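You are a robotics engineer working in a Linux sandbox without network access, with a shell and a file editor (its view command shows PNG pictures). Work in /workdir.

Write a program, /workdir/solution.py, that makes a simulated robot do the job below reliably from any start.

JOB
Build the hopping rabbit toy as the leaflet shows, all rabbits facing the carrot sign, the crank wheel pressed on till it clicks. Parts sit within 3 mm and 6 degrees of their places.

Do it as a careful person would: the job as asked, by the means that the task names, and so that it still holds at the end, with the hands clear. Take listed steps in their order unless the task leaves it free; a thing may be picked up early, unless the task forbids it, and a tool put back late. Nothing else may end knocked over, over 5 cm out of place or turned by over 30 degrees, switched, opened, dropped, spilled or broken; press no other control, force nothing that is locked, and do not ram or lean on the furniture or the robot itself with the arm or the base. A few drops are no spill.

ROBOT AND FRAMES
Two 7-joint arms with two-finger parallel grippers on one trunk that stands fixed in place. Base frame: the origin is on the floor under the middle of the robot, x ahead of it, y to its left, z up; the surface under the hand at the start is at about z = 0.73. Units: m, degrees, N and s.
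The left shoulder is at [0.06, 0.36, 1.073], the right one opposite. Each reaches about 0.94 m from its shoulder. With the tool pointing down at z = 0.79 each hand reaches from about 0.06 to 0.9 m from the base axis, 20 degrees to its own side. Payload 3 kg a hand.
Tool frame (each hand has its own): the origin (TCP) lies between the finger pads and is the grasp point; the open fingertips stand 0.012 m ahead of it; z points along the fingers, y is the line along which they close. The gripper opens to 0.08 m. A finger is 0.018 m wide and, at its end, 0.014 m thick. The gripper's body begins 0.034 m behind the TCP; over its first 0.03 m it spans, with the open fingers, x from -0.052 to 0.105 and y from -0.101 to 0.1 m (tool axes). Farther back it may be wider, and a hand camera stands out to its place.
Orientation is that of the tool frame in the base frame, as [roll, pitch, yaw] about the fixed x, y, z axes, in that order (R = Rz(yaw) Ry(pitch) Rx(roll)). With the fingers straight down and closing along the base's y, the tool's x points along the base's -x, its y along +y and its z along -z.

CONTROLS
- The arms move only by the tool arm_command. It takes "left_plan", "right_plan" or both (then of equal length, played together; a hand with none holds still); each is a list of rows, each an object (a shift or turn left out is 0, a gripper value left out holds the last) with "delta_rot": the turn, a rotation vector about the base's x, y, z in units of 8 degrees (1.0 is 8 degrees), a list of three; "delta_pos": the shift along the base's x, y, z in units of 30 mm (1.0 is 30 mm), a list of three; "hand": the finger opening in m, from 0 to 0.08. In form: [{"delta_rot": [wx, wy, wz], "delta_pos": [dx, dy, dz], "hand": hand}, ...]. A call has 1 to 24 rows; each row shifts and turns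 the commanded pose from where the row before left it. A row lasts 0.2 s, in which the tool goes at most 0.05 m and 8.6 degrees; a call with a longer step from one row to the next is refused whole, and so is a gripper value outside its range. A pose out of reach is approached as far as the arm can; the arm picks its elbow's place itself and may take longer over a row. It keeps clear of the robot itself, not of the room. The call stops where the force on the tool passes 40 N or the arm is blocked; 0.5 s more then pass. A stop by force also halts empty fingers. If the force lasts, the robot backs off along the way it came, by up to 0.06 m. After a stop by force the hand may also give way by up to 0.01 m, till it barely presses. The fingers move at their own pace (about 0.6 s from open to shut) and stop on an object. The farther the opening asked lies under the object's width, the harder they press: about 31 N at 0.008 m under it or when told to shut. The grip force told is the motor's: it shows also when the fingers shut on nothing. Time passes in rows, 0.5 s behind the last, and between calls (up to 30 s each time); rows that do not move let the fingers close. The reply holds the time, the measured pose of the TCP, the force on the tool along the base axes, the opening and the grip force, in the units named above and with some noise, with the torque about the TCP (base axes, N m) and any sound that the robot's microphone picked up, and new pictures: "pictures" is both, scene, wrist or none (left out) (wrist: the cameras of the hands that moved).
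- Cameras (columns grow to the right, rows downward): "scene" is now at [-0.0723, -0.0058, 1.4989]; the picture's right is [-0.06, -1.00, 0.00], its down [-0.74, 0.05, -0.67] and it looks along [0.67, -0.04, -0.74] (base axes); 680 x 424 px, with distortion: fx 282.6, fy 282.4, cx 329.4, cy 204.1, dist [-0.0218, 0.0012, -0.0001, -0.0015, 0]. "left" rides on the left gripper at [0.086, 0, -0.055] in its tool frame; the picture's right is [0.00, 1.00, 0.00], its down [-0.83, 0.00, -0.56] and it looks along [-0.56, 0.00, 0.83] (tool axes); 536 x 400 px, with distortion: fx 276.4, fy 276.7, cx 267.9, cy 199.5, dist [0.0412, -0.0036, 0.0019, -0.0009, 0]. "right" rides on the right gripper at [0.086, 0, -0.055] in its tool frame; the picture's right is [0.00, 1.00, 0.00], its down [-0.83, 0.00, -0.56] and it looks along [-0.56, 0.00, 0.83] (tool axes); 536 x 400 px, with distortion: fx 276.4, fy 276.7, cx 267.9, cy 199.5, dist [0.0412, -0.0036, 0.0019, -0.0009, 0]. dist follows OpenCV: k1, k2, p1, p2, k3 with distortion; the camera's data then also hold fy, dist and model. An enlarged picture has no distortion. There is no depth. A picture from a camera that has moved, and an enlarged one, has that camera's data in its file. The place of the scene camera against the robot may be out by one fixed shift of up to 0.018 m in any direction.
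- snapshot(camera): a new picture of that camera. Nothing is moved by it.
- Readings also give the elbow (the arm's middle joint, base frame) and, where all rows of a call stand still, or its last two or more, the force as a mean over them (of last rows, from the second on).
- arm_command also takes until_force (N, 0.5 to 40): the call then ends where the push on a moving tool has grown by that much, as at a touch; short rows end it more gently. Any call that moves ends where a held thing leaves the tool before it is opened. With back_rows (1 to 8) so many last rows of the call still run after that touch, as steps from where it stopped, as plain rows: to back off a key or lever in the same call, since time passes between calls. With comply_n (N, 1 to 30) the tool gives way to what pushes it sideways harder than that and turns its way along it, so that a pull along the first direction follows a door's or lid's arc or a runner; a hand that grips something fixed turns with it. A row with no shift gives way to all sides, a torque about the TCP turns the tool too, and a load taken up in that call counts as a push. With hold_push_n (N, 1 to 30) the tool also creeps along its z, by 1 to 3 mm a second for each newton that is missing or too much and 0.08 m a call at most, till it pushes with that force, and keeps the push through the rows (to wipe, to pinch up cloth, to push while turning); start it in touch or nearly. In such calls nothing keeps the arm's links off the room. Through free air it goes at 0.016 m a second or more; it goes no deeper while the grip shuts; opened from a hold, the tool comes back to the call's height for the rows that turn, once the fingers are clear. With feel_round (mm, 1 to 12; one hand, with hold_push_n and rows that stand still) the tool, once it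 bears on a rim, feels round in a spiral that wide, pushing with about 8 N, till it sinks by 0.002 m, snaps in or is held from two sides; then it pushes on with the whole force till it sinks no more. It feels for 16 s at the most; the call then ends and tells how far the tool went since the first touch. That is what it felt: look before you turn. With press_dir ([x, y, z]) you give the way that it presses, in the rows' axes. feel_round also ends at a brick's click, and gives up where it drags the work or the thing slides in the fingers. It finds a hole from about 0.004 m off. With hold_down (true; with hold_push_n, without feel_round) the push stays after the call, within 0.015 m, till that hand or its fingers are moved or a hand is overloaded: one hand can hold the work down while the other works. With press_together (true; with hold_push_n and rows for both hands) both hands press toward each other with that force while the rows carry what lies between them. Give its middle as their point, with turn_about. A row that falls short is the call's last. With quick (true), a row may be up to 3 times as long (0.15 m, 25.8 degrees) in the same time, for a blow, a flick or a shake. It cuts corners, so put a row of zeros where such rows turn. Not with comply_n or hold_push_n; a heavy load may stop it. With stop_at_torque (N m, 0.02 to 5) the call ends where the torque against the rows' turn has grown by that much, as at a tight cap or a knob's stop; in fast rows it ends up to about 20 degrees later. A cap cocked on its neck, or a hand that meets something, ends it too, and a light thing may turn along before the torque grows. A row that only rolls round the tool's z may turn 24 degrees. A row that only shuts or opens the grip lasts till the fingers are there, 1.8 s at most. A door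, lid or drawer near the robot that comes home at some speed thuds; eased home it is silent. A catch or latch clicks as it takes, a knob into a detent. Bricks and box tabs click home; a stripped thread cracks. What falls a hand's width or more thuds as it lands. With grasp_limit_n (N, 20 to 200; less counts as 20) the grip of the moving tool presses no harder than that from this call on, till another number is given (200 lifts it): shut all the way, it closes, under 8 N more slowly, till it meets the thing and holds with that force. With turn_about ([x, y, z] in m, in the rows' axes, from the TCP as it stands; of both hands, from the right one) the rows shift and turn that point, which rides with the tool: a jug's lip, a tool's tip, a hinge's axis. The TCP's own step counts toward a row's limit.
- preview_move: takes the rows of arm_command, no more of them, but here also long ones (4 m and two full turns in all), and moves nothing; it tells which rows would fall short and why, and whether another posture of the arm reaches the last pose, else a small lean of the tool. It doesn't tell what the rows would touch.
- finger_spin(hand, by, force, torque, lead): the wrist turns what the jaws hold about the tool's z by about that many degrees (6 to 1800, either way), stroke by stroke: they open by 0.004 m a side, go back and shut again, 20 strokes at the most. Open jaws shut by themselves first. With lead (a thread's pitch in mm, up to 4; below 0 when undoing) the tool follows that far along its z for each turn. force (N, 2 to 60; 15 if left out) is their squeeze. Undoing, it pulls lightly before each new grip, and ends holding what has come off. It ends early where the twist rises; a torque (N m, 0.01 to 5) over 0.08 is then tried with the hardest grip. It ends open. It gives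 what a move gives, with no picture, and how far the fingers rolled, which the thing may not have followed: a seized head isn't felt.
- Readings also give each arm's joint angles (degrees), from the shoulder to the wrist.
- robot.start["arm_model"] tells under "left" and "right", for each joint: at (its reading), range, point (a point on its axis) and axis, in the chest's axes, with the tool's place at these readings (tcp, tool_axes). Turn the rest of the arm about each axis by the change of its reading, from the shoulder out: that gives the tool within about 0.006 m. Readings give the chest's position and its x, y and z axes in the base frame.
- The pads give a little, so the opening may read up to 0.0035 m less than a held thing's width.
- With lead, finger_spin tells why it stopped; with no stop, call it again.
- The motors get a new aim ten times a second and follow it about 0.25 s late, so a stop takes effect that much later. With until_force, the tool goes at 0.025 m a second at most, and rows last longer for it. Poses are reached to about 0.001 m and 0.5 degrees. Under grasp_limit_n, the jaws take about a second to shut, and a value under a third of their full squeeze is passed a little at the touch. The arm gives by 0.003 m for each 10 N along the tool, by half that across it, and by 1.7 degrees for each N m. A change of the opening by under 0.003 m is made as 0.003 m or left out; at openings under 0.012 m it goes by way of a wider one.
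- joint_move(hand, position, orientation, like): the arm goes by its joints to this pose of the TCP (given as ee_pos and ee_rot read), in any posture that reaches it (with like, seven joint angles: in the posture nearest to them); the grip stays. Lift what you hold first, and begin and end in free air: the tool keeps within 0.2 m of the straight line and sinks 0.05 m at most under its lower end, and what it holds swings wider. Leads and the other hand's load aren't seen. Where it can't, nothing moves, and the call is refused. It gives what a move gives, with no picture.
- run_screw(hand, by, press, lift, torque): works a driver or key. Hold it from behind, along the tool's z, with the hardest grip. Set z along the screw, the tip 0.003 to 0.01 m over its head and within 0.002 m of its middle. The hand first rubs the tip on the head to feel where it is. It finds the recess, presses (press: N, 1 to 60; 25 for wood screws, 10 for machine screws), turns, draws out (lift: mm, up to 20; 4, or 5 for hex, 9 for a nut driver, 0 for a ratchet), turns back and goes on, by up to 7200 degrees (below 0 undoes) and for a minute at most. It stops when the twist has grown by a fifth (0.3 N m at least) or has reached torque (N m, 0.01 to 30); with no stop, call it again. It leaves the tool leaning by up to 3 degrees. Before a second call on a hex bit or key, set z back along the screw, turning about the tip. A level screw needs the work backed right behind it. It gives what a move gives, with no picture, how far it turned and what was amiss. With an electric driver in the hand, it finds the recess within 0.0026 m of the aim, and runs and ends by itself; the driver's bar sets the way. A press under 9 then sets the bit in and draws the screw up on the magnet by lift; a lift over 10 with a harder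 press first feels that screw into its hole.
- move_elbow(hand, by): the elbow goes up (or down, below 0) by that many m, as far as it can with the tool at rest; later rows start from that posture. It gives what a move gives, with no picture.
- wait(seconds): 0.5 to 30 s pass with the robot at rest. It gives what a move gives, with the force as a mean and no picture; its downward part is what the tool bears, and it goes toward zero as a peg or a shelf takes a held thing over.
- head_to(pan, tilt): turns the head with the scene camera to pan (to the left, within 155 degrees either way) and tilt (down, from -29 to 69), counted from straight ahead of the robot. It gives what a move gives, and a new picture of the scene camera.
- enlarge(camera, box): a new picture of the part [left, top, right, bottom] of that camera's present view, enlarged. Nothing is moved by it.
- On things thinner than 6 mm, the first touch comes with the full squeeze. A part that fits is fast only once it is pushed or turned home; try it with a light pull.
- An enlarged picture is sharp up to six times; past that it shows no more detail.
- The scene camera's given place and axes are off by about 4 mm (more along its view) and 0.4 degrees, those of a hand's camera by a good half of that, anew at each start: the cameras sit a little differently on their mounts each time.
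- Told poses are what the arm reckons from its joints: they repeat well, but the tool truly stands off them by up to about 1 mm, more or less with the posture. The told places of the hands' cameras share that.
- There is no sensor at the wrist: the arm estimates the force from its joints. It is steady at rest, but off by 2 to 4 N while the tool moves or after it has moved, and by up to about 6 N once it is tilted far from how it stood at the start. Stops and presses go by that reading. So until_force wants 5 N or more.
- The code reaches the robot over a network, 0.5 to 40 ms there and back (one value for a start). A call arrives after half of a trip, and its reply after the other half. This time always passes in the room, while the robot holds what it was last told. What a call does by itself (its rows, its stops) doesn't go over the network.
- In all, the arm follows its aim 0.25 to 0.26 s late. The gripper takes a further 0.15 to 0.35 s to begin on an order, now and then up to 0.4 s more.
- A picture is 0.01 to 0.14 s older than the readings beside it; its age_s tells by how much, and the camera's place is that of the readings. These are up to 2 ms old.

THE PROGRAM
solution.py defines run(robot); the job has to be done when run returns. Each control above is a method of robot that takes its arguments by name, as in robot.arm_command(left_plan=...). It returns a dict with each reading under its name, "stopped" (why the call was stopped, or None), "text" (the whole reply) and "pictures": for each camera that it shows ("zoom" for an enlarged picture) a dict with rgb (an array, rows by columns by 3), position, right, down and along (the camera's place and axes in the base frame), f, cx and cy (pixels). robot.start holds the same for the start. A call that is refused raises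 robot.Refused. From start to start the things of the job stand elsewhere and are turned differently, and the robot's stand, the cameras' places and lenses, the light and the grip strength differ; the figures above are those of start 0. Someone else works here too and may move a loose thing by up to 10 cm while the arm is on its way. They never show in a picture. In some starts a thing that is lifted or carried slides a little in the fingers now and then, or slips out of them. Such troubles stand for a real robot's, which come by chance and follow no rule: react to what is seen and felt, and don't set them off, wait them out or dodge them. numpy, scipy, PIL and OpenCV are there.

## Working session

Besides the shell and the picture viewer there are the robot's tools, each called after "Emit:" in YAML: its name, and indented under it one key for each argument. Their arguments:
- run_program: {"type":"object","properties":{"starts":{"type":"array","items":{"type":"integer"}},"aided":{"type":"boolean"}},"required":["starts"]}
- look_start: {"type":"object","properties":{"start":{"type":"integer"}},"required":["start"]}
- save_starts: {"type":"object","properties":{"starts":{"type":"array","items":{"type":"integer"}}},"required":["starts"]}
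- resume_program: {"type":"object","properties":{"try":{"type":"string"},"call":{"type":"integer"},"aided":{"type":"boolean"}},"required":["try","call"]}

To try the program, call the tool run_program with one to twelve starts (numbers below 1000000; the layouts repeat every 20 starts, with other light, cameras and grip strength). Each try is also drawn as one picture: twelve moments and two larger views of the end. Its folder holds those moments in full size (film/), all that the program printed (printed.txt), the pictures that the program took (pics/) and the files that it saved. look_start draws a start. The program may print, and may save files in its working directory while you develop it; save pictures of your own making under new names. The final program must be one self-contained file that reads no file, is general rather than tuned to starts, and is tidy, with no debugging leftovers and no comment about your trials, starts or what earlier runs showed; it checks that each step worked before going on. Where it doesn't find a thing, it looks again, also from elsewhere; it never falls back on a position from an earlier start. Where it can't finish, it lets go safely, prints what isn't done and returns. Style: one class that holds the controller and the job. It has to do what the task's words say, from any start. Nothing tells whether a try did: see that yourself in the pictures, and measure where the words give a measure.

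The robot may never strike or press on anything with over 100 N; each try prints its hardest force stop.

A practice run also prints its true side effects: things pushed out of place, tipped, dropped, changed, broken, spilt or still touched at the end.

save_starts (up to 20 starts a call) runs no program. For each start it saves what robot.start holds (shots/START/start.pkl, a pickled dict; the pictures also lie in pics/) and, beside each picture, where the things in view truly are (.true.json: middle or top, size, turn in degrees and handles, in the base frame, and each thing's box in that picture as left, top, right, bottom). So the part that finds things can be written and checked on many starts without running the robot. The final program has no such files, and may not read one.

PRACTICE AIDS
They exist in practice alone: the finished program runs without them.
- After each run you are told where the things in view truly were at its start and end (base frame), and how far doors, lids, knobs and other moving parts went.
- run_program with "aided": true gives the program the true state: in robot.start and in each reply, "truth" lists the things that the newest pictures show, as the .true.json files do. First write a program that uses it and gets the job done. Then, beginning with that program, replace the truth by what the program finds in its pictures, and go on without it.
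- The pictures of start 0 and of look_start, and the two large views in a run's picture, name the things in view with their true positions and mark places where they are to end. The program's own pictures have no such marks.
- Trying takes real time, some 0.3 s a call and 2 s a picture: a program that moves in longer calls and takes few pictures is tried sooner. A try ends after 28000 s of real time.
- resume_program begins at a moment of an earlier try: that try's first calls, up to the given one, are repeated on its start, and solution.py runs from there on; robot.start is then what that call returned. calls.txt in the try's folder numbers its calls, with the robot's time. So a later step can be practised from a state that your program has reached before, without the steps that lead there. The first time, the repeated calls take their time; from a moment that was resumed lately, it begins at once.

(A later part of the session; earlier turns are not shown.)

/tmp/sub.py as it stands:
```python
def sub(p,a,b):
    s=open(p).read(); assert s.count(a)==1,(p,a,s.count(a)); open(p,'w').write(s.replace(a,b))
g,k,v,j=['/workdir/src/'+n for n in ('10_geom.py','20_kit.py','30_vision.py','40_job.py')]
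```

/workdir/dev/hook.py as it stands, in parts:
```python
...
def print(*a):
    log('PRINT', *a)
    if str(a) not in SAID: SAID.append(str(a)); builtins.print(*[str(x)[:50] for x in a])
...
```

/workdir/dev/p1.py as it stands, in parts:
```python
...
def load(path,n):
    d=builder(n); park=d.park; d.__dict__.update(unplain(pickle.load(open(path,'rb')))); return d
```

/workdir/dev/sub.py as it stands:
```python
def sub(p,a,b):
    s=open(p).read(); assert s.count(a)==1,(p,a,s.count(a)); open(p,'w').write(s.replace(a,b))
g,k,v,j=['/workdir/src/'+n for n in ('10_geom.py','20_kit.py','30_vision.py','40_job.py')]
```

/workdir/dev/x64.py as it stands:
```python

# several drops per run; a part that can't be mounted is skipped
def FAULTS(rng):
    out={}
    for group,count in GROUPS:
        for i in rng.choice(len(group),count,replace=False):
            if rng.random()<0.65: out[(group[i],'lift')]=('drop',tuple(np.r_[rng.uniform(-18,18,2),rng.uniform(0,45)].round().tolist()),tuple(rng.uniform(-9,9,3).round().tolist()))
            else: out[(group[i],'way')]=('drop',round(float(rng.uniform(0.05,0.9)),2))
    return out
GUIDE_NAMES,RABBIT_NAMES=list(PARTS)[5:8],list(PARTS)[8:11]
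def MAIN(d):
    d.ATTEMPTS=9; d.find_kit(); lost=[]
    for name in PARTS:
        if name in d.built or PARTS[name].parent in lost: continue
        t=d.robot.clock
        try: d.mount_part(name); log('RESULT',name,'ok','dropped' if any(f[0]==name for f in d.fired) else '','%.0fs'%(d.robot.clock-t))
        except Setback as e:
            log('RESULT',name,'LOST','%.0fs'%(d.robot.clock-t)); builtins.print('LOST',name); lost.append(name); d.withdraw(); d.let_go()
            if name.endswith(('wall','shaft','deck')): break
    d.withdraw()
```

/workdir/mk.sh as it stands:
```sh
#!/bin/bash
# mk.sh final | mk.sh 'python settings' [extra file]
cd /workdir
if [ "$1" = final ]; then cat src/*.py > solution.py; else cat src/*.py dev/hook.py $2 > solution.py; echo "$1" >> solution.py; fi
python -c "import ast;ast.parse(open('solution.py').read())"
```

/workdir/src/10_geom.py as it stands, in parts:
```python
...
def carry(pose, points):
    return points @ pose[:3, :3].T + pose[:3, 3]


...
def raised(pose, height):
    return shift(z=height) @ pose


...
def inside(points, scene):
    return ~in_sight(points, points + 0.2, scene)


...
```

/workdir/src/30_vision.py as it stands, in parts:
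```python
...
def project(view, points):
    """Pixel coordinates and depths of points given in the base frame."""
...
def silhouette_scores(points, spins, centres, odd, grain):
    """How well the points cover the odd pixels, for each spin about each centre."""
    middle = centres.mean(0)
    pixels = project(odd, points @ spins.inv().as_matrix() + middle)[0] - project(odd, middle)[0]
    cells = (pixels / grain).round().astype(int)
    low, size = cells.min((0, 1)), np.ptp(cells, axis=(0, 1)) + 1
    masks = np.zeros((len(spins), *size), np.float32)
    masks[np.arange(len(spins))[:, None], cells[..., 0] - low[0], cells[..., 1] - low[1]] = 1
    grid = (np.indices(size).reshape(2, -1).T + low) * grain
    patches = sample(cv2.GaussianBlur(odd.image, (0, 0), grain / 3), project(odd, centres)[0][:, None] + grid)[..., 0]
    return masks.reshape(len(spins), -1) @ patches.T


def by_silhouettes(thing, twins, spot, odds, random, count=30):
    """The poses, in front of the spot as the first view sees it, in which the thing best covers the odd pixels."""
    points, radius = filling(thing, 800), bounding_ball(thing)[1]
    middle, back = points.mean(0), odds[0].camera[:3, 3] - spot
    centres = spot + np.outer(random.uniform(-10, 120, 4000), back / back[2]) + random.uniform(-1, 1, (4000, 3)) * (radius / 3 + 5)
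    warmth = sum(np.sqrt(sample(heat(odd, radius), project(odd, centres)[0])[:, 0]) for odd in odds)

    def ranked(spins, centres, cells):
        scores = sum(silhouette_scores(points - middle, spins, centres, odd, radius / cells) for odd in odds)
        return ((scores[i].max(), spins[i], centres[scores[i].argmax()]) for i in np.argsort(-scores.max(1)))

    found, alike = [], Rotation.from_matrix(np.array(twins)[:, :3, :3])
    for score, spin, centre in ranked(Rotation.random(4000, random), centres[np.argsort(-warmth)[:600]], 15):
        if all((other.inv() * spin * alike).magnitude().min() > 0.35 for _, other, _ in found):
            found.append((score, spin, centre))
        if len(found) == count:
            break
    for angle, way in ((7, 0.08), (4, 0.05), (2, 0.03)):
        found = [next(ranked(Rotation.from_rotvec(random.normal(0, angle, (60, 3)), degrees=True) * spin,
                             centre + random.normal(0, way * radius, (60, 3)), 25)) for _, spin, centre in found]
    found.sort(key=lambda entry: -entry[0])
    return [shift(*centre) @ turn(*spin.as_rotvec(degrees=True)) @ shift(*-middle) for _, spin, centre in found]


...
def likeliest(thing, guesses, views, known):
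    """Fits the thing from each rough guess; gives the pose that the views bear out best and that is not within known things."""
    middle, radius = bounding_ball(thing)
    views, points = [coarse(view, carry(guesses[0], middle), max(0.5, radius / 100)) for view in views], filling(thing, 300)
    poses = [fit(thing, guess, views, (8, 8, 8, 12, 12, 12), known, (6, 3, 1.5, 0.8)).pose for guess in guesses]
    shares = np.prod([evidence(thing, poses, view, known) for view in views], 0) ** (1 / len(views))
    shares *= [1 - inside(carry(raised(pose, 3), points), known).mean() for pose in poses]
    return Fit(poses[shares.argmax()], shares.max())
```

```bash
cd /workdir && grep -E 'CONFIRM|SIGHT' /tmp/smoke12/log.txt | cut -c1-150 | tail -4; grep -A22 Traceback /tmp/smoke12/log.txt | tail -9 | cut -c1-160; rm -rf /tmp/smoke12/*
```

```text
  CONFIRM v923 right guide 3.5s match 0.00 [ -46.98 -377.3   -10.33   48.15 -110.13  120.61] true [ 28.8 -95.6 -23.1]
  SIGHT v924 right guide right 0.4s [ 39. -38. 109.] [-52. -49.  -0.] [ 76.  14. 109.]
  CONFIRM v932 right guide 4.4s match 0.05 [-59.31 -34.84 186.41  97.29   4.94  60.14] true [ 21.7 138.4 172.9]
  CONFIRM v934 right guide 3.5s match 0.03 [-59.93 -32.47   0.7   84.89 -32.82  72.91] true [ 17.6 139.4  -9.9]
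                                                                                 ~~~~~~~~~~~~~~~^^^^^^^^^^^^^^^^^^^^^^^
  File "solution.py", line 1600, in recover
    self.locate(name)
    ~~~~~~~~~~~^^^^^^
  File "solution.py", line 1252, in locate
    found = self.confirm(name, sighting)
  File "solution.py", line 1774, in confirm
    t = time.time(); F = super().confirm(name, sighting)
                         ~~~~~~~~~~~~~~~^^^^^^^^^^^^^^^^
```

```bash
cd /workdir && python - <<'E'
exec(open('/workdir/dev/sub.py').read())
sub(v,'''    middle = centres.mean(0)
    pixels = project(odd, points @ spins.inv().as_matrix() + middle)[0] - project(odd, middle)[0]
''','''    origin, depth = project(odd, centres.mean(0))
    pixels = project(odd, points @ spins.inv().as_matrix() + centres.mean(0))[0] - origin
    grain *= odd.focal[0] / max(depth, 1)
''')
sub(v,"centres = spot + np.outer(random.uniform(-10, 120, 4000), back / back[2]) +","centres = spot + np.outer(random.uniform(-0.03, 0.4, 4000), back) +")
sub(v,"odd, radius / cells) for odd in odds)","odd, 1.5 * radius / cells) for odd in odds)")
E
sed -i 's/1.5 \* radius \/ cells) for odd/radius \/ cells) for odd/; s/centres\[np.argsort(-warmth)\[:600\]\], 15)/centres[np.argsort(-warmth)[:600]], 10)/; s/way \* radius, (60, 3)), 25))/way * radius, (60, 3)), 16))/' src/30_vision.py; grep -n 'cells\|, 10):\|, 16))' src/30_vision.py; cat dev/s2.py | head -40; (timeout 560 python dev/s2.py '6[0-2]:*' > /tmp/a.txt 2>&1 & timeout 560 python dev/s2.py '6[3-5]:*' > /tmp/b.txt 2>&1; wait); cut -c1-110 /tmp/a.txt /tmp/b.txt
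```

```text
319:    cells = (pixels / grain).round().astype(int)
320:    low, size = cells.min((0, 1)), np.ptp(cells, axis=(0, 1)) + 1
322:    masks[np.arange(len(spins))[:, None], cells[..., 0] - low[0], cells[..., 1] - low[1]] = 1
335:    def ranked(spins, centres, cells):
336:        scores = sum(silhouette_scores(points - middle, spins, centres, odd, radius / cells) for odd in odds)
340:    for score, spin, centre in ranked(Rotation.random(4000, random), centres[np.argsort(-warmth)[:600]], 10):
347:                             centre + random.normal(0, way * radius, (60, 3)), 16)) for _, spin, centre in found]
exec(open('/workdir/dev/s1.py').read().split("if __name__")[0])
def mid(thing,p):
    return carry(p,bounding_ball(thing)[0])
def dr(d,name,v,p):
    im=np.clip(v.image[...,::-1],0,255).astype('u1').copy()
    for q in project(v,carry(p,edge_points(d.shapes[name],p,v,d.around(name),5)[0]))[0]: cv2.circle(im,q.round().astype(int),2,(255,0,255),-1)
    return cv2.resize(im[::-1,::-1],(240,180),interpolation=cv2.INTER_AREA)
def solve(f,pair=(0,1)):
    d,name,V,D=case(f); thing=d.shapes[name]; true=np.array(D['shots'][-1]['truth']['centre'])*1000; t=time.time()
    V=[V[min(i,len(V)-1)] for i in pair]; odds=[odd_of(d,name,v[0]) for v in V]; r=bounding_ball(thing)[1]
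    others=d.obstacles(name); spots=list(odd_spots(odds[0],others,r,6)); eye=odds[0].camera[:3,3]
    off=[np.linalg.norm(np.cross(true-eye,unit(s-eye))) for s in spots]; k=int(np.argmin(off)) if off else None
    if k is None: print(f[-22:],name,'no spot'); return d,name,V,None
    poses=by_silhouettes(thing,PARTS[name].kind.twins,spots[k],odds,d.random); t1=time.time()-t
    p,ev=likeliest(thing,poses,[v[-1] for v in V],others)
    print(f[-13:-11]+':'+f[-5],name.split()[-1],'spot %d/%d'%(k,len(spots)),'ev %.2f'%ev,'miss %.0f'%np.abs(mid(thing,p)-true).max(),'%.0f+%.0fs'%(t1,time.time()-t-t1),end=' | ',flush=True)
    return d,name,V,p
if __name__=='__main__':
    P=[]; files=[f for a in sys.argv[1:] for f in sorted(glob.glob('/workdir/runs/04[4-9]_start%s/drop_%s.pkl'%tuple(a.split(':'))))]
    for f in files:
        d,name,V,p=solve(f); ok=p is not None and np.abs(mid(d.shapes[name],p)-np.array(pickle.load(open(f,'rb'))['shots'][-1]['truth']['centre'])*1000).max()<5
        FOUNDS.setdefault(f.split('/')[-2],{})[name]=(int(f[-5]),p if ok else None)
        im=dr(d,name,V[0][-1],p if p is not None else shift(0,0,-99)); cv2.putText(im,f[-13:-11]+':'+f[-5],(3,14),0,0.5,(0,255,255) if ok else (0,0,255),2); P.append(im)
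    pickle.dump(FOUNDS,open('/workdir/dev/founds.pkl','wb'))
    while len(P)%7: P.append(P[0]*0)
    cv2.imwrite('/workdir/pics/t.png',np.vstack([np.hstack(P[i:i+7]) for i in range(0,len(P),7)]))
60:1 guide spot 0/2 ev 0.44 miss 1 9+3s | 60:2 sign spot 0/1 ev 0.65 miss 1 7+3s | 60:3 wall spot 0/1 ev 0.57 
63:0 rabbit spot 0/1 ev 0.68 miss 2 9+3s | 63:1 guide spot 0/6 ev 0.68 miss 1 6+3s | 63:2 sign spot 0/2 ev 0.7
```

```bash
cd /workdir && cat /tmp/a.txt /tmp/b.txt | tr '|' '\n' | awk 'NF{printf "%s %s %s %s; ", $1,$2,$6,$8}'; echo; python -c "
import pickle; print(list(pickle.load(open('/workdir/dev/founds.pkl','rb'))))"; sed -i "s#    pickle.dump(FOUNDS,open('/workdir/dev/founds.pkl','wb'))#    pickle.dump({**pickle.load(open('/workdir/dev/founds.pkl','rb')),**FOUNDS},open('/workdir/dev/founds.pkl','wb'))#" dev/s2.py; ./mk.sh "GROUPS=[(GUIDE_NAMES,0)]" dev/x64.py; timeout 100 python dev/smoke.py 12 q; ./mk.sh "GROUPS=[(GUIDE_NAMES,2),(RABBIT_NAMES,2),(['carrot sign'],1),(['crank wheel'],1)]" dev/x64.py
```

```text
60:1 guide 0.44 1; 60:2 sign 0.65 1; 60:3 wall 0.57 0; 60:5 rabbit 0.54 0; 60:6 wheel 0.72 1; 60:7 deck 0.68 1; 60:8 shaft 0.51 0; 61:0 rabbit 0.54 1; 61:1 guide 0.49 1; 61:2 sign 0.59 2; 61:3 wall 0.48 1; 61:4 guide 0.44 1; 61:5 rabbit 0.68 1; 61:6 wheel 0.73 1; 61:7 deck 0.53 0; 61:8 shaft 0.54 1; 62:1 guide 0.66 2; 62:2 sign 0.68 1; 62:3 wall 0.63 1; 62:4 guide 0.67 2; 62:6 wheel 0.62 2; 62:7 deck 0.68 2; 62:8 shaft 0.57 1; 63:0 rabbit 0.68 2; 63:1 guide 0.68 1; 63:2 sign 0.75 1; 63:3 wall 0.52 2; 63:4 guide 0.63 1; 63:6 wheel 0.63 1; 63:7 deck 0.68 1; 63:8 shaft 0.51 1; 64:1 guide 0.62 1; 64:2 sign 0.60 2; 64:3 wall 0.54 2; 64:4 guide 0.66 2; 64:5 rabbit 0.63 1; 64:6 wheel 0.67 20; 64:7 deck 0.56 1; 64:8 shaft 0.49 1; 65:0 rabbit 0.66 2; 65:1 guide 0.49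 3; 65:2 sign 0.64 3; 65:3 wall 0.58 1; 65:4 guide 0.61 3; 65:5 rabbit 0.69 1; 65:6 wheel 0.52 2; 65:7 deck 0.61 2; 65:8 shaft 0.59 2; 
['044_start60', '044_start61', '044_start62', '044_start63', '044_start64', '044_start65']
built 13 calls 407 clock 385.2
```

```bash
cd /workdir && python - <<'E'
exec(open('/workdir/dev/sub.py').read())
sub(v,"shares *= [1 - inside(carry(raised(pose, 3), points), known).mean() for pose in poses]","shares *= [(1 - inside(carry(raised(pose, 3), points), known).mean()) ** 3 for pose in poses]")
E
./mk.sh "GROUPS=[(GUIDE_NAMES,2),(RABBIT_NAMES,2),(['carrot sign'],1),(['crank wheel'],1)]" dev/x64.py; cat dev/lg
```

```text
#!/bin/bash
grep -v '^  File\|^    \|^Traceback' /workdir/runs/$1/log.txt | sed 's/  */ /g; s/\[ /[/g; s/ \]/]/g' | cut -c1-${2:-170}
```

Emit:
run_program:
  starts: [200,206]
  aided: true

```text
start 200: the program ran to its end; ended at 3229 s after 2276 calls; force stops 0; side effects: none; picture: runs/045_start200/film.png
truly, at the start (base frame, m): end wall middle [0.685, 0.14, 0.804], turned -90.0 degrees; end wall middle [0.685, 0.195, 0.804], turned -90.0 degrees; cam shaft middle [0.57, -0.057, 0.779], turned -146.0 degrees; grass deck middle [0.493, -0.05, 0.765], turned -90.0 degrees; guide block middle [0.545, -0.235, 0.763], turned -90.0 degrees; white hopping rabbit middle [0.545, 0.12, 0.807], turned -90.0 degrees; guide block middle [0.545, -0.29, 0.763], turned -90.0 degrees; pink hopping rabbit middle [0.545, 0.192, 0.807], turned -90.0 degrees; guide block middle [0.545, -0.345, 0.763], turned -90.0 degrees; yellow hopping rabbit middle [0.545, 0.264, 0.807], turned -90.0 degrees; carrot sign middle [0.685, -0.34, 0.787], turned -90.0 degrees; crank wheel middle [0.685, -0.26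, 0.772], turned 163.0 degrees; toy plinth middle [0.675, -0.05, 0.759], turned -90.0 degrees; cam toy board middle [0.615, -0.05, 0.757], turned -90.0 degrees; cam toy leaflet middle [0.932, -0.078, 0.863], turned -78.0 degrees
truly, at the end (base frame, m): end wall middle [0.675, -0.15, 0.811], turned -90.0 degrees; end wall middle [0.675, 0.05, 0.811], turned -90.0 degrees; cam shaft middle [0.676, -0.058, 0.804], turned -179.0 degrees; grass deck middle [0.675, -0.05, 0.855], turned -90.0 degrees; guide block middle [0.675, 0.016, 0.859], turned -90.0 degrees; white hopping rabbit middle [0.675, 0.017, 0.875], turned -90.0 degrees; guide block middle [0.675, -0.038, 0.859], turned 90.0 degrees; pink hopping rabbit middle [0.675, -0.038, 0.885], turned -90.0 degrees; guide block middle [0.675, -0.092, 0.859], turned 0.0 degrees; yellow hopping rabbit middle [0.676, -0.092, 0.886], turned -90.0 degrees; carrot sign middle [0.743, -0.175, 0.764], turned -109.0 degrees; crank wheel middle [0.815, -0.306, 0.749], turned -154.0 degrees
the crank wheel slipped out of the fingers; trying
the crank wheel was not found; trying again
LOST crank wheel
the middle guide slipped out of the fingers; tryin
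the right guide slipped out of the fingers; trying
the right guide is not where it should be; trying 
the pink rabbit slipped out of the fingers; trying
the white rabbit has slid in the fingers; trying a
the carrot sign slipped out of the fingers; trying
no hand can take the carrot sign from where it is;
LOST carrot sign
built 11 calls 2276 clock 3229.1

start 206: the program ran to its end; ended at 3181 s after 2387 calls; force stops 0; side effects: none; picture: runs/045_start206/film.png
truly, at the start (base frame, m): end wall middle [0.735, 0.24, 0.804], turned -90.0 degrees; end wall middle [0.735, 0.295, 0.804], turned -90.0 degrees; cam shaft middle [0.62, 0.043, 0.779], turned -146.0 degrees; grass deck middle [0.543, 0.05, 0.765], turned -90.0 degrees; guide block middle [0.595, -0.135, 0.763], turned -90.0 degrees; white hopping rabbit middle [0.595, 0.221, 0.807], turned -90.0 degrees; guide block middle [0.595, -0.19, 0.763], turned -90.0 degrees; pink hopping rabbit middle [0.595, 0.293, 0.807], turned -90.0 degrees; guide block middle [0.595, -0.245, 0.763], turned -90.0 degrees; yellow hopping rabbit middle [0.595, 0.365, 0.807], turned -90.0 degrees; carrot sign middle [0.735, -0.24, 0.787], turned -90.0 degrees; crank wheel middle [0.735, -0.159, 0.772], turned 163.0 degrees; cam toy board middle [0.665, 0.05, 0.757], turned -90.0 degrees; toy plinth middle [0.725, 0.05, 0.759], turned -90.0 degrees
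truly, at the end (base frame, m): end wall middle [0.725, -0.05, 0.811], turned -90.0 degrees; end wall middle [0.725, 0.15, 0.811], turned -90.0 degrees; cam shaft middle [0.725, 0.044, 0.804], turned -127.0 degrees; grass deck middle [0.725, 0.05, 0.855], turned -90.0 degrees; guide block middle [0.725, 0.116, 0.859], turned -90.0 degrees; white hopping rabbit middle [0.595, 0.221, 0.807], turned -90.0 degrees; guide block middle [0.725, 0.062, 0.859], turned 0.0 degrees; pink hopping rabbit middle [0.595, 0.293, 0.807], turned -90.0 degrees; yellow hopping rabbit middle [0.595, 0.365, 0.807], turned -90.0 degrees; carrot sign middle [0.726, -0.032, 0.884], turned -90.0 degrees; crank wheel middle [0.715, -0.193, 0.76], turned -1.0 degrees
the crank wheel slipped out of the fingers; trying
no hand can take the crank wheel from where it is;
LOST crank wheel
the middle guide slipped out of the fingers; tryin
the right guide is not where it should be; trying 
the right guide was not found; trying again
LOST right guide
the pink rabbit is not where it should be; trying 
LOST pink rabbit
the white rabbit is not where it should be; trying
LOST white rabbit
the carrot sign slipped out of the fingers; trying
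built 8 calls 2387 clock 3180.8
```

```bash
cd /workdir; for r in 045_start200 045_start206; do echo $r; dev/lg $r 150 | grep -E 'FAULT|RESULT|PLAN|PRINT|CONFIRM|SIGHT|RECOVER' | awk '{k=$1 $3 $4; if(/CONFIRM|SIGHT/){c[k]++; if(c[k]>3) next} if(/PRINT|RECOVER/){d[$1 $2 $3 $4]++; if(d[$1 $2 $3 $4]>2) next} print}' | tail -n +8; done
```

```text
045_start200
 PLAN crank wheel right w 43 tcp [0. -12. -1.9] lean/yaw 15 -90 -> 15 -90 to cam shaft [0. -112. 0.] 0.1s
FAULT ('crank wheel', 'lift') ('drop', (-9.0, -14.0, 20.0), (-5.0, 1.0, 8.0))
PRINT the crank wheel slipped out of the fingers; trying again
== RECOVER crank wheel 1 call 124
 SIGHT v035 crank wheel right 10.1s [183. -256. -13.] [71. -220. -0.] [-201. -55. -20.]
 CONFIRM v043 crank wheel 11.5s match 0.00 [205.09 -255.87 -41.63 -108.98 107.18 -50.44] true [11.1 1.3 -29.2]
 CONFIRM v045 crank wheel 12.9s match 0.01 [72.13 -200.99 11. 49.45 84.78 7.03] true [-135.5 49.5 7.6]
 CONFIRM v047 crank wheel 14.6s match 0.14 [-190.26 -141.11 112.86 -79.93 147.91 -60.29] true [-384.2 112.1 124.3]
 SIGHT v048 crank wheel left 1.1s
 SIGHT v049 crank wheel right 9.6s [184. -262. -10.] [-102. -114. 16.] [11. 10. 12.]
PRINT the crank wheel was not found; trying again
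== RECOVER crank wheel 2 call 311
RESULT crank wheel LOST 2226s
 PLAN deck left w 58 tcp [0. 22. 8.7] lean/yaw 0 -90 -> 0 -90 to plinth [0. 0. 100.] 0.1s
RESULT deck ok 44s
 PLAN left guide right w 22 tcp [0. 0. 27.7] lean/yaw 0 -0 -> 0 0 to deck [0. 66. -4.] 0.8s
RESULT left guide ok 35s
 PLAN middle guide right w 22 tcp [0. 0. 27.7] lean/yaw 0 -0 -> 0 0 to deck [0. 12. -4.] 0.8s
FAULT ('middle guide', 'lift') ('drop', (-1.0, -14.0, 23.0), (2.0, 5.0, 2.0))
PRINT the middle guide slipped out of the fingers; trying again
== RECOVER middle guide 1 call 1675
 SIGHT v727 middle guide right 10.9s [-93. -271. -0.] [-129. 46. -0.] [184. -254. -11.]
 CONFIRM v735 middle guide 14.6s match 0.63 [-88.97 -256.03 11.09 42.16 -83.15 41.76] true [-3.1 -2.2 0.3]
 PLAN middle guide left w 26 tcp [-11.2 -1. 13.] lean/yaw 15 -36 -> 15 90 to mat [-40. 490. -9.] 12.5s
 PLAN middle guide left w 22 tcp [-10.4 -0. 28.9] lean/yaw 53 -0 -> 38 -0 to deck [0. 12. -4.] 17.7s
RESULT middle guide ok dropped 125s
 PLAN right guide right w 22 tcp [0. 0. 27.7] lean/yaw 0 -0 -> 0 -0 to deck [0. -42. -4.] 0.5s
FAULT ('right guide', 'lift') ('drop', (14.0, 15.0, 42.0), (-2.0, -8.0, -5.0))
PRINT the right guide slipped out of the fingers; trying again
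== RECOVER right guide 1 call 1757
 SIGHT v749 right guide right 9.2s [-10. -235. -0.] [-129. 47. -0.] [48. 7. 17.]
 CONFIRM v757 right guide 13.6s match 0.58 [-17.98 -236.76 25.9 -12.27 178.74 0.26] true [-0.3 -0.2 -0.1]
 PLAN right guide left w 22 tcp [-7.1 -0. 7.1] lean/yaw 38 8 -> 38 -90 to mat [-40. 490. -3.] 17.5s
PRINT the right guide is not where it should be; trying again
== RECOVER right guide 1 call 1798
 SIGHT v763 right guide left 10.9s [-124. 36. -0.] [69. -46. 106.] [32. -12. 106.]
 CONFIRM v770 right guide 12.6s match 0.15 [-138.24 42.83 11.83 -33.46 106.87 -11.55] true [-187.2 -20.2 -104.]
 CONFIRM v772 right guide 17.4s match 0.14 [10.03 -5.44 110.48 23.14 -36.75 81.37] true [-55.3 -27.4 13.1]
 SIGHT v775 right guide left 4.0s [-42. 498. -5.]* [-33. 496. -20.]
 PLAN right guide left w 22 tcp [-10.4 -0. 28.9] lean/yaw 53 90 -> 37 0 to deck [0. -42. -4.] 17.4s
RESULT right guide ok dropped 187s
 PLAN yellow rabbit left w 5 tcp [-0. -1. 88.1] lean/yaw 15 -90 -> 15 -90 to right guide [0. 0. -17.] 0.1s
RESULT yellow rabbit ok 34s
 PLAN pink rabbit left w 5 tcp [-0. -1. 88.1] lean/yaw 15 -90 -> 15 -90 to middle guide [0. 0. -17.] 0.2s
FAULT ('pink rabbit', 'lift') ('drop', (-10.0, 3.0, 9.0), (-7.0, 5.0, 1.0))
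PRINT the pink rabbit slipped out of the fingers; trying again
== RECOVER pink rabbit 1 call 1919
 SIGHT v799 pink rabbit left 7.8s [-144. 209. -0.] [-121. 36. -0.] [32. 45. 103.]
 CONFIRM v806 pink rabbit 11.7s match 0.77 [-86.13 244.6 4.52 22.31 -88.27 24.37] true [-0.8 -4.3 0.4]
 PLAN pink rabbit left w 16.7 tcp [7.6 -5.4 108.3] lean/yaw 37 30 -> 53 -0 to mat [-70. 242. 0.] 8.8s
 PLAN pink rabbit left w 5 tcp [-0. -1. 88.1] lean/yaw 15 -90 -> 15 -90 to middle guide [0. 0. -17.] 0.1s
RESULT pink rabbit ok dropped 157s
 PLAN white rabbit left w 5 tcp [-0. -1. 88.1] lean/yaw 15 -90 -> 15 -90 to left guide [0. 0. -27.] 0.2s
FAULT ('white rabbit', 'lift') ('drop', (-4.0, 14.0, 9.0), (-7.0, -0.0, -6.0))
PRINT the white rabbit has slid in the fingers; trying again
== RECOVER white rabbit 1 call 2063
RESULT white rabbit ok dropped 53s
 PLAN carrot sign right w 5 tcp [-0. -1.8 50.2] lean/yaw 30 90 -> 30 90 to deck [0. -82. -3.] 0.1s
FAULT ('carrot sign', 'way') ('drop', 0.87) 12 14
PRINT the carrot sign slipped out of the fingers; trying again
== RECOVER carrot sign 1 call 2100
 SIGHT v854 carrot sign right 9.9s [140. -116. -0.] [51. 35. 15.] [183. -255. -13.]
 CONFIRM v862 carrot sign 14.5s match 0.49 [160.51 -141.18 4.95 -19.55 -71.59 -14.55] true [-0.7 0.7 3.9]
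PRINT no hand can take the carrot sign from where it is; trying again
== RECOVER carrot sign 2 call 2122
 SIGHT v864 carrot sign right 9.7s [126. -126. 15.]* [137. -116. -0.] [183. -255. -14.] [54. 40. 15.]
 CONFIRM v872 carrot sign 13.8s match 0.59 [160.99 -138.05 0.62 -16.82 -70.22 -14.6] true [-0.4 2.3 0.7]
PRINT no hand can take the carrot sign from where it is; trying again
 SIGHT v874 carrot sign right 9.5s [128. -125. 12.]* [137. -116. -0.] [47. 45. 16.] [183. -256. -14.]
 CONFIRM v882 carrot sign 13.8s match 0.60 [161.14 -137.75 0.44 -16.42 -69.87 -14.39] true [-0.2 2.6 0.5]
RESULT carrot sign LOST 236s
045_start206
 PLAN crank wheel right w 43 tcp [0. -12. -1.9] lean/yaw 15 -90 -> 15 -90 to cam shaft [0. -112. 0.] 0.1s
FAULT ('crank wheel', 'lift') ('drop', (6.0, -5.0, 21.0), (-6.0, -4.0, 2.0))
PRINT the crank wheel slipped out of the fingers; trying again
== RECOVER crank wheel 1 call 118
 SIGHT v035 crank wheel right 10.6s [56. -241. -0.] [-201. -53. -20.]
 CONFIRM v042 crank wheel 16.5s match 0.69 [38.86 -242.63 26.36 93.41 -94.06 -50.06] true [-0.9 1.3 9.1]
PRINT no hand can take the crank wheel from where it is; trying again
== RECOVER crank wheel 2 call 138
 SIGHT v044 crank wheel right 9.0s [50. -240. 9.]* [57. -238. -0.] [-200. -107. -20.]
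 CONFIRM v051 crank wheel 16.1s match 0.62 [38.8 -242.7 26.5 93.55 -93.9 -49.4] true [-1.1 0.8 9.3]
PRINT no hand can take the crank wheel from where it is; trying again
 SIGHT v053 crank wheel right 12.0s [51. -243. 9.]* [57. -238. -0.] [-200. -102. -20.]
 CONFIRM v060 crank wheel 20.0s match 0.64 [38.92 -242.54 26.35 87.51 -108.72 -71.47] true [-1.4 0.9 8.8]
RESULT crank wheel LOST 245s
 PLAN deck left w 58 tcp [0. 22. 8.7] lean/yaw 0 -90 -> 0 -90 to plinth [0. 0. 100.] 0.1s
RESULT deck ok 39s
 PLAN left guide left w 22 tcp [0. 0. 27.7] lean/yaw 0 0 -> 0 0 to deck [0. 66. -4.] 0.5s
RESULT left guide ok 28s
 PLAN middle guide right w 22 tcp [0. 0. 27.7] lean/yaw 0 0 -> 1 0 to deck [0. 12. -4.] 0.6s
FAULT ('middle guide', 'lift') ('drop', (7.0, -18.0, 16.0), (-8.0, 5.0, -1.0))
PRINT the middle guide slipped out of the fingers; trying again
== RECOVER middle guide 1 call 345
 SIGHT v125 middle guide right 10.5s [-64. -270. -0.] [-129. 47. -0.] [69. -35. 101.]
 CONFIRM v133 middle guide 11.9s match 0.33 [-68.25 -256.82 8.4 55.19 -14.58 4.55] true [-1.1 -1.7 3.3]
 CONFIRM v135 middle guide 18.2s match 0.15 [-129.57 59.75 1.66 42.68 71.52 -101.06] true [-189.2 -19.4 -100.1]
 CONFIRM v137 middle guide 17.8s match 0.10 [-9.09 -102.15 172.04 7.1 -38.74 -99.43] true [-76.4 -161.1 76.1]
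 SIGHT v138 middle guide left 3.2s [10. -7. 16.]
 SIGHT v142 middle guide right 6.2s [-63. -251. 7.] [12. 15. 17.]
 PLAN middle guide right w 22 tcp [-0.3 0. 28.2] lean/yaw 53 -85 -> 6 0 to deck [0. 12. -4.] 0.1s
RESULT middle guide ok dropped 132s
 PLAN right guide right w 22 tcp [0. 0. 27.7] lean/yaw 0 0 -> 1 0 to deck [0. -42. -4.] 0.4s
PRINT the right guide is not where it should be; trying again
== RECOVER right guide 1 call 427
 SIGHT v156 right guide right 11.6s [-127. 49. -0.] [13. -119. 17.] [54. -123. 17.]
 CONFIRM v164 right guide 15.3s match 0.15 [-113.51 40.34 3.88 -30.09 -69.12 2.76] true [-186.3 -18.1 -99.5]
 CONFIRM v166 right guide 14.4s match 0.00 [19.36 -103.43 6.11 52.72 69.9 49.54] true [-27.2 -117. -100.3]
 CONFIRM v168 right guide 13.3s match 0.02 [55.29 -127.58 22.41 -79.31 -108.87 -46.62] true [-92.3 -123.9 2.1]
 SIGHT v169 right guide left 3.8s [10. -9. 13.] [15. -25. 17.]
 SIGHT v176 right guide right 6.1s [14. 20. 17.]
PRINT the right guide was not found; trying again
== RECOVER right guide 2 call 595
RESULT right guide LOST 1951s
 PLAN pink rabbit left w 5 tcp [-0. -1. 88.1] lean/yaw 15 -90 -> 15 -90 to middle guide [0. 0. -17.] 0.2s
PRINT the pink rabbit is not where it should be; trying again
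== RECOVER pink rabbit 1 call 1751
 SIGHT v755 pink rabbit left 9.8s [-69. 242. 56.]* [-70. 243. 57.]* [-3. 207. -0.] [51. 42. 18.] [-120. 33. -0.]
 CONFIRM v762 pink rabbit 14.1s match 0.57 [-69.9 242.14 0.28 0.03 -0.37 0.46] true [0.1 -0.4 0.8]
 PLAN pink rabbit left w 5 tcp [-0. -1. 88.1] lean/yaw 15 -89 -> 15 -90 to middle guide [0. 0. -17.] 0.1s
PRINT the pink rabbit is not where it should be; trying again
== RECOVER pink rabbit 2 call 1777
 SIGHT v766 pink rabbit left 8.4s [-69. 242. 56.]* [-70. 242. 57.]* [-3. 207. -0.] [-120. 33. -0.] [31. 70. 103.]
 CONFIRM v773 pink rabbit 13.9s match 0.57 [-69.9 242.19 0.3 0.08 -0.34 0.51] true [-0. -0.5 0.6]
 PLAN pink rabbit left w 5 tcp [-0. -1. 88.1] lean/yaw 15 -89 -> 15 -90 to middle guide [0. 0. -17.] 0.2s
 SIGHT v777 pink rabbit left 9.2s [-69. 242. 56.]* [-69. 242. 56.]* [-3. 207. -0.] [-120. 33. -0.] [31. 69. 103.]
 CONFIRM v784 pink rabbit 14.3s match 0.57 [-70.03 242.24 0.49 0.15 -0.35 0.5] true [-0.1 -0.2 0.7]
 PLAN pink rabbit left w 5 tcp [-0. -1. 88.1] lean/yaw 15 -89 -> 15 -90 to middle guide [0. 0. -17.] 0.1s
 PLAN pink rabbit left w 5 tcp [-0. -1. 88.1] lean/yaw 15 -89 -> 15 -90 to middle guide [0. 0. -17.] 0.1s
 PLAN pink rabbit left w 5 tcp [-0. -1. 88.1] lean/yaw 15 -89 -> 15 -90 to middle guide [0. 0. -17.] 0.1s
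 PLAN pink rabbit left w 5 tcp [-0. -1. 88.1] lean/yaw 15 -89 -> 15 -90 to middle guide [0. 0. -17.] 0.2s
 PLAN pink rabbit left w 5 tcp [-0. -1. 88.1] lean/yaw 15 -90 -> 15 -90 to middle guide [0. 0. -17.] 0.1s
 PLAN pink rabbit left w 5 tcp [-0. -1. 88.1] lean/yaw 15 -90 -> 15 -90 to middle guide [0. 0. -17.] 0.1s
RESULT pink rabbit LOST 251s
 PLAN white rabbit left w 5 tcp [-0. -1. 88.1] lean/yaw 15 -90 -> 15 -90 to left guide [0. 0. -27.] 0.1s
PRINT the white rabbit is not where it should be; trying again
== RECOVER white rabbit 1 call 1970
 SIGHT v845 white rabbit left 10.9s [-70. 170. 57.]* [-69. 170. 56.]* [-10. 144. -0.] [31. 74. 101.] [-118. 35. -0.]
 CONFIRM v853 white rabbit 14.3s match 0.44 [-70.27 170.18 0.41 0.11 -0.01 -0.11] true [-0.1 -0.3 0.6]
 PLAN white rabbit left w 5 tcp [-0. -1. 88.1] lean/yaw 15 -90 -> 15 -90 to left guide [0. 0. -27.] 0.1s
PRINT the white rabbit is not where it should be; trying again
== RECOVER white rabbit 2 call 1998
 SIGHT v857 white rabbit left 10.3s [-69. 170. 57.]* [-70. 170. 57.]* [-10. 144. -0.] [31. 75. 102.] [-118. 35. -0.]
 CONFIRM v865 white rabbit 12.7s match 0.49 [-70.08 170.1 0.6 0.06 -0.22 0.32] true [-0. -0.2 0.7]
 PLAN white rabbit left w 5 tcp [-0. -1. 88.1] lean/yaw 15 -90 -> 15 -90 to left guide [0. 0. -27.] 0.1s
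 SIGHT v869 white rabbit left 11.5s [-70. 170. 57.]* [-70. 170. 57.]* [-10. 144. -0.] [31. 76. 101.] [-118. 35. -0.]
 CONFIRM v877 white rabbit 12.0s match 0.45 [-70.28 170.09 0.86 0.04 -0.14 0.09] true [-0.2 -0.6 1.]
 PLAN white rabbit left w 5 tcp [-0. -1. 88.1] lean/yaw 15 -90 -> 15 -90 to left guide [0. 0. -27.] 0.1s
 PLAN white rabbit left w 5 tcp [-0. -1. 88.1] lean/yaw 15 -90 -> 15 -90 to left guide [0. 0. -27.] 0.1s
 PLAN white rabbit left w 5 tcp [-0. -1. 88.1] lean/yaw 15 -90 -> 15 -90 to left guide [0. 0. -27.] 0.1s
 PLAN white rabbit left w 5 tcp [-0. -1. 88.1] lean/yaw 15 -90 -> 15 -90 to left guide [0. 0. -27.] 0.1s
 PLAN white rabbit left w 5 tcp [-0. -1. 88.1] lean/yaw 15 -90 -> 15 -90 to left guide [0. 0. -27.] 0.1s
 PLAN white rabbit left w 5 tcp [-0. -1. 88.1] lean/yaw 15 -90 -> 15 -90 to left guide [0. 0. -27.] 0.1s
RESULT white rabbit LOST 240s
 PLAN carrot sign right w 5 tcp [-0. -1.8 50.2] lean/yaw 30 90 -> 30 90 to deck [0. -82. -3.] 0.2s
FAULT ('carrot sign', 'lift') ('drop', (-3.0, 0.0, 28.0), (-6.0, -4.0, 8.0))
PRINT the carrot sign slipped out of the fingers; trying again
== RECOVER carrot sign 1 call 2211
 SIGHT v943 carrot sign right 9.7s [79. -298. 14.] [51. 42. 18.] [-106. 47. -0.]
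 CONFIRM v951 carrot sign 13.0s match 0.57 [43.81 -281.87 16.2 113.25 -29.63 115.27] true [-0.4 -1.5 1.2]
 PLAN carrot sign right w 21 tcp [-7.2 0. 44.9] lean/yaw 30 -25 -> 60 0 to deck [0. -82. -3.] 7.3s
RESULT carrot sign ok dropped 156s
```

```bash
cd /workdir && dev/lg 045_start206 190 | awk '/== pink rabbit/{f=1} f{print; n++} n>14{exit}'; dev/lg 045_start206 190 | awk '/== right guide/{f=1} f{print; n++} n>8{exit}'; cat dev/cat.py; ls runs/045_start206/m0{35,42}* runs/045_start206/m1{25,33,5[0-5]}* runs/045_start206/m75[0-3]*
```

```text
== pink rabbit call 1745 t 2507
 PLAN pink rabbit left w 5 tcp [-0. -1. 88.1] lean/yaw 15 -90 -> 15 -90 to middle guide [0. 0. -17.] 0.2s
 move c1746 t2511 l err [-0.2 -0.6 -0.7] F [-0.1, -0.4, 1.3] gap 23.0 at [595. 291. 883.] q [1 15 4 130 24 36 -105]
 v752 c1748 pick pink rabbit +0 moved [0.06 -0.67 -0.95 0. -0.06 0.13] match 0.79 true [0.2 -0.3 0.1]
 move c1749 t2515 l err [-0.4 -0.2 -0.9] F [-0.2, -0.5, 1.6] gap 23.0 at [595. 291. 837.] q [1 21 5 129 26 31 -108]
 v753 c1751 pick pink rabbit +0 moved [-0. 0. 0. 0. -0. -0.] match 0.00 true [0.2 -0.3 0.1]
PRINT the pink rabbit is not where it should be; trying again
== RECOVER pink rabbit 1 call 1751
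 move c1752 t2517 l err [0.1 0.1 -0.7] F [-0.2, 0.5, -0.1] gap 23.0 at [595. 291. 882.] q [1 16 4 130 24 36 -105]
 move c1753 t2520 l err [-0.5 0.5 -0.1] F [-0.2, 0.0, -0.2] gap 79.9 at [604. 96. 1013.] q [19 13 7 111 -2 57 7]
 v754 c1755 resurvey mat +5 moved [0.42 -0.74 -0.08 -0.1 -0.04 0.07] match 0.86 true None
 v754 c1755 resurvey plinth +6 moved [0.32 -0.51 0.04 -0.15 -0.02 0.11] match 0.92 true [0.6 0.2 1.]
 move c1756 t2524 l err [0.1 0.3 -0.7] F [0.5, -0.4, 0.7] gap 79.9 at [494. 340. 987.] q [10 -13 -7 146 -2 46 -21]
 v755 c1757 set_right mat +12 moved [0.42 0.44 -0.01 -0.02 0.01 -0.06] match 0.87 true None
 SIGHT v755 pink rabbit left 9.8s [-69. 242. 56.]* [-70. 243. 57.]* [-3. 207. -0.] [51. 42. 18.] [-120. 33. -0.]
== right guide call 424 t 546
 PLAN right guide right w 22 tcp [0. 0. 27.7] lean/yaw 0 0 -> 1 0 to deck [0. -42. -4.] 0.4s
 move c425 t550 r err [-0.7 0.3 -0.1] F [-0.9, -0.2, 1.2] gap 39.6 at [595. -244. 823.] q [-4 25 16 127 -14 30 22]
 v154 c427 pick right guide +0 moved [-14.5 -1.43 2.86 0.02 -0.01 0.07] match 0.42 true [-143.8 -308.2 -92.6]
PRINT the right guide is not where it should be; trying again
== RECOVER right guide 1 call 427
 move c428 t554 r err [-0.6 0.2 -0.4] F [0.6, -0.7, 1.9] gap 79.6 at [602. 6. 1014.] q [10 24 28 98 -12 61 22]
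 v155 c430 resurvey mat +5 moved [-0.29 0.4 -0.02 0.05 -0.01 -0.06] match 0.85 true None
 v155 c430 resurvey plinth +6 moved [0.4 0.33 0.23 -0.01 0.09 0.01] match 0.84 true [0.3 0.6 0.9]
import sys,cv2,glob,numpy as np
# cat.py cols files... : tiles all 536x400 panes of the files into pics/t.png
cols=int(sys.argv[1]); P=[]
for f in sys.argv[2:]:
    f,_,sel=f.partition(':'); f=sorted(glob.glob(f))[0]; im=cv2.imread(f); n=max(1,im.shape[1]//536)
    for i in (range(n) if not sel else [int(c) for c in sel]):
        p=cv2.resize(im[:,i*536:(i+1)*536] if im.shape[0]<=400 else im,(536,400)); cv2.putText(p,'/'.join(f.split('/')[-2:])[4:-4],(5,15),0,0.5,(0,255,255),1); P.append(p)
while len(P)%cols: P.append(P[0]*0)
cv2.imwrite('/workdir/pics/t.png',np.vstack([np.hstack(P[i:i+cols]) for i in range(0,len(P),cols)]))
runs/045_start206/m035_odd_crank_wheel.jpg
runs/045_start206/m035_right_mat.jpg
runs/045_start206/m042_confi_crank_wheel.jpg
runs/045_start206/m125_odd_middle_guide.jpg
runs/045_start206/m125_right_mat.jpg
runs/045_start206/m133_confi_middle_guide.jpg
runs/045_start206/m150__held_middle_guide.jpg
runs/045_start206/m150_place_deck.jpg
runs/045_start206/m151__held_middle_guide.jpg
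runs/045_start206/m151_place_deck.jpg
runs/045_start206/m152__held_middle_guide.jpg
runs/045_start206/m153_check_middle_guide.jpg
runs/045_start206/m154_pick_right_guide.jpg
runs/045_start206/m155_urvey_mat.jpg
runs/045_start206/m155_urvey_plinth.jpg
runs/045_start206/m750_right_mat.jpg
runs/045_start206/m751_confi_right_guide.jpg
runs/045_start206/m752_pick_pink_rabbit.jpg
runs/045_start206/m753_pick_pink_rabbit.jpg
```

```bash
cd /workdir && R=runs/045_start206; python dev/cat.py 3 "$R/m042_confi*" "$R/m133_confi*" "$R/m154_pick*:1" "$R/m753_pick*:0"
```

```text
(no output)
```

View /workdir/pics/t.png

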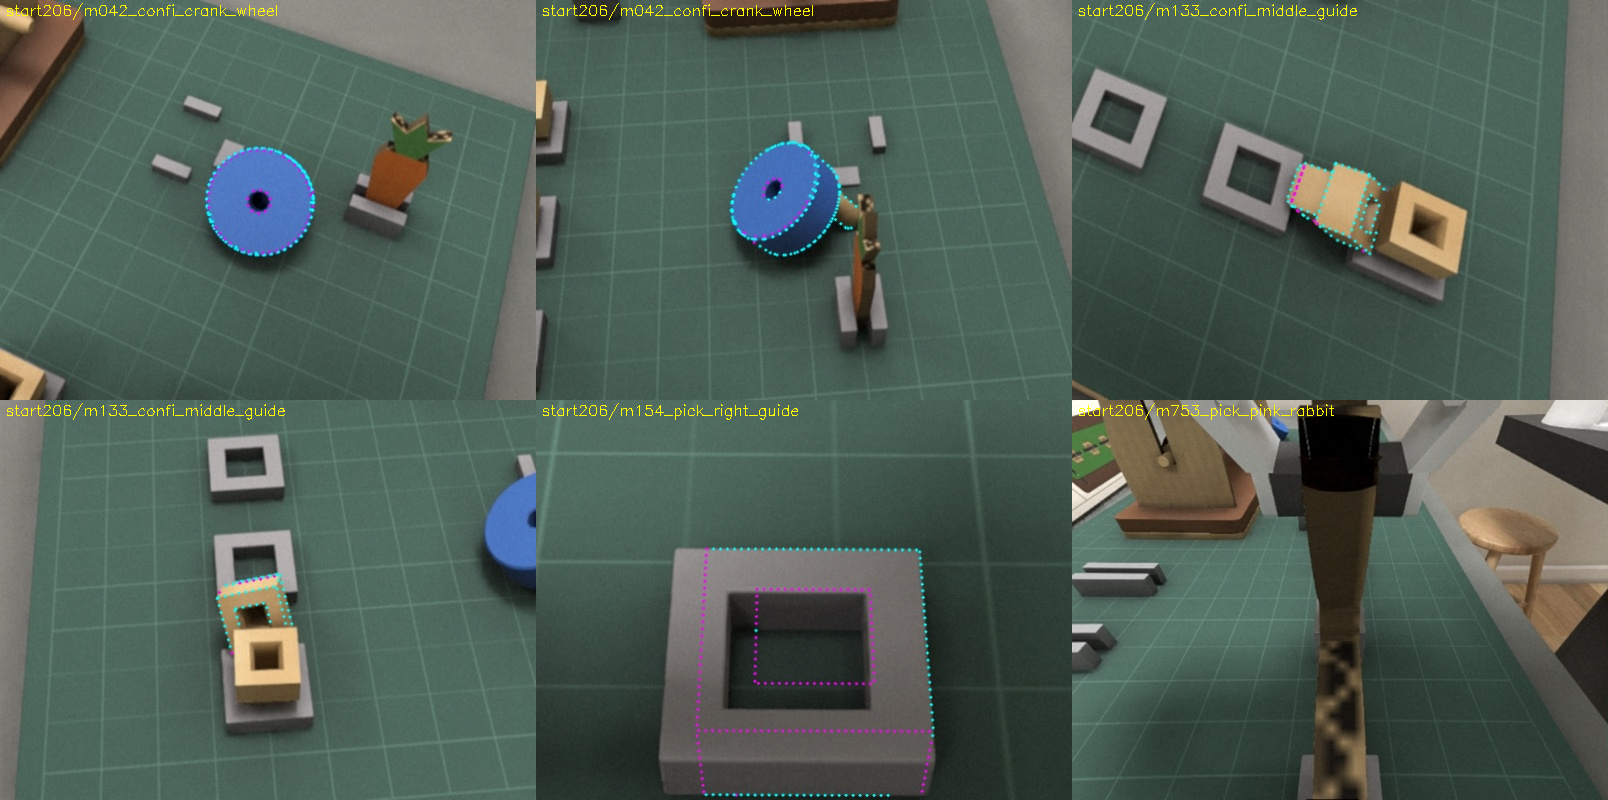

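```bash
cd /workdir && dev/lg 045_start206 175 | awk '/SIGHT v142/{f=1} f{print; n++} n>22{exit}'; R=runs/045_start206; ls $R/m14[2-9]*; python dev/cat.py 3 "$R/m14[3-6]_confi*" "$R/m14[4-7]_pick*:0" "$R/m14[7-9]_pick*:0" "$R/m155_urvey_mat*" "$R/m156_right*"
```

```text
 SIGHT v142 middle guide right 6.2s [-63. -251. 7.] [12. 15. 17.]
 move c397 t510 r err [0.4 -0.4 0.1] F [-0.1, 0.8, -1.5] gap 79.6 at [501. -249. 997.] q [-28 -14 42 142 12 49 -20]
 v146 c398 set_right mat +12 moved [0.08 0.83 -0.16 0.15 -0. 0.11] match 0.83 true None
 CONFIRM v147 middle guide 13.6s match 0.54 [-68.79 -256.9 8.76 21.68 81.38 -153.48] true [-1.6 -1.8 3.6]
 PLAN middle guide right w 22 tcp [-0.3 0. 28.2] lean/yaw 53 -85 -> 6 0 to deck [0. 12. -4.] 0.1s
 move c401 t520 r err [0.9 -0.6 -0.] F [-0.1, 0.3, -0.1] gap 39.6 at [581. -230. 818.] q [-31 32 36 130 75 34 15]
 v148 c403 pick middle guide +0 moved [-1.05 0.28 0.1 0.18 -0.1 -0.19] match 0.82 true [-1.6 -1.3 4.6]
 move c404 t523 r err [-0.2 -0.8 -0.1] F [-0.6, 0.8, 0.0] gap 39.6 at [592. -230. 776.] q [-29 40 34 125 76 32 11]
 v149 c406 pick middle guide +0 moved [0.32 0.06 -0.08 -0.02 -0.29 0.12] match 0.79 true [-1.5 -1.4 4.3]
 move c407 t525 r err [0.1 -0.5 0.9] F [0.8, 1.6, 2.4] gap 21.8 at [592. -230. 777.] q [-29 40 34 125 75 32 12]
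 move c408 t526 r err [-0.5 -0.7 -0.9] F [-1.6, 1.9, -1.1] gap 21.6 seat [-129.03 -269.3 -53.51 53.89 31.48 -77.24] q [-30 34 34 127 75 34 15]
 move c409 t531 r err [0.5 -0.4 0.1] F [-1.4, 1.0, 1.3] gap 21.6 seat [0.83 -0.48 54.09 -0.18 0.32 -0.29] q [24 53 15 61 -17 64 40]
 v150 c411 measure_place deck +1 moved [-0.88 -0.16 -0.22 0.04 0.15 -0.02] match 0.86 true [-0.2 -0.1 0.6]
 v150 c411 measure_held middle guide +0 moved [0.04 -0.1 -0.81 -0.05 1.38 -0.12] match 0.84 true [-0.4 -0.4 1.2]
 move c412 t534 r err [0.6 -0.2 0.6] F [-1.2, 0.9, 0.6] gap 21.6 seat [0.65 -0.14 18.64 0.03 0.05 0.13] q [24 53 15 66 -18 57 41]
 v151 c414 measure_place deck +1 moved [0.15 -0.03 0.02 0.22 -0.19 0.11] match 0.81 true [-0. -0.1 0.6]
 v151 c414 measure_held middle guide +0 moved [-0.07 0.07 -0.27 0.13 0.76 -0.] match 0.73 true [-0.5 -0.2 1.]
 move c415 t537 r err [0.5 -0. 0.6] F [-1.9, 1.3, 0.5] gap 21.6 seat [0.6 0.06 16.61 0.04 0.21 -0.07] q [24 53 14 67 -18 56 42]
 move c416 t538 r err [0.1 -0.1 0.3] F [-1.9, 1.4, 0.1] gap 21.6 seat [-0.09 -0.03 17.82 0.04 0.21 -0.07] q [24 53 14 67 -18 56 42]
 move c417 t539 r err [0.4 0.5 0.1] F [-0.6, 0.4, 0.6] gap 21.6 seat [0.13 0.53 9.81 0.04 0.21 -0.07] q [23 54 16 67 -20 56 42]
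 v152 c418 measure_held middle guide +0 moved [-0.57 0.01 0.01 0.03 0.64 -0.02] match 0.70 true [-1.4 0.3 0.5]
 PECK middle guide True
 move c419 t541 r err [0.3 0.4 0.6] F [-0.3, 0.1, 1.1] gap 21.6 seat [-0.6 0.41 3.43 0.07 0.84 -0.09] q [23 54 16 67 -20 55 42]
runs/045_start206/m142_odd_middle_guide.jpg
runs/045_start206/m142_right_mat.jpg
runs/045_start206/m146_right_mat.jpg
runs/045_start206/m147_confi_middle_guide.jpg
runs/045_start206/m148_pick_middle_guide.jpg
runs/045_start206/m149_pick_middle_guide.jpgTraceback (most recent call last):
  File "/workdir/dev/cat.py", line 5, in <module>
    f,_,sel=f.partition(':'); f=sorted(glob.glob(f))[0]; im=cv2.imread(f); n=max(1,im.shape[1]//536)
                                ~~~~~~~~~~~~~~~~~~~~^^^
IndexError: list index out of range
```

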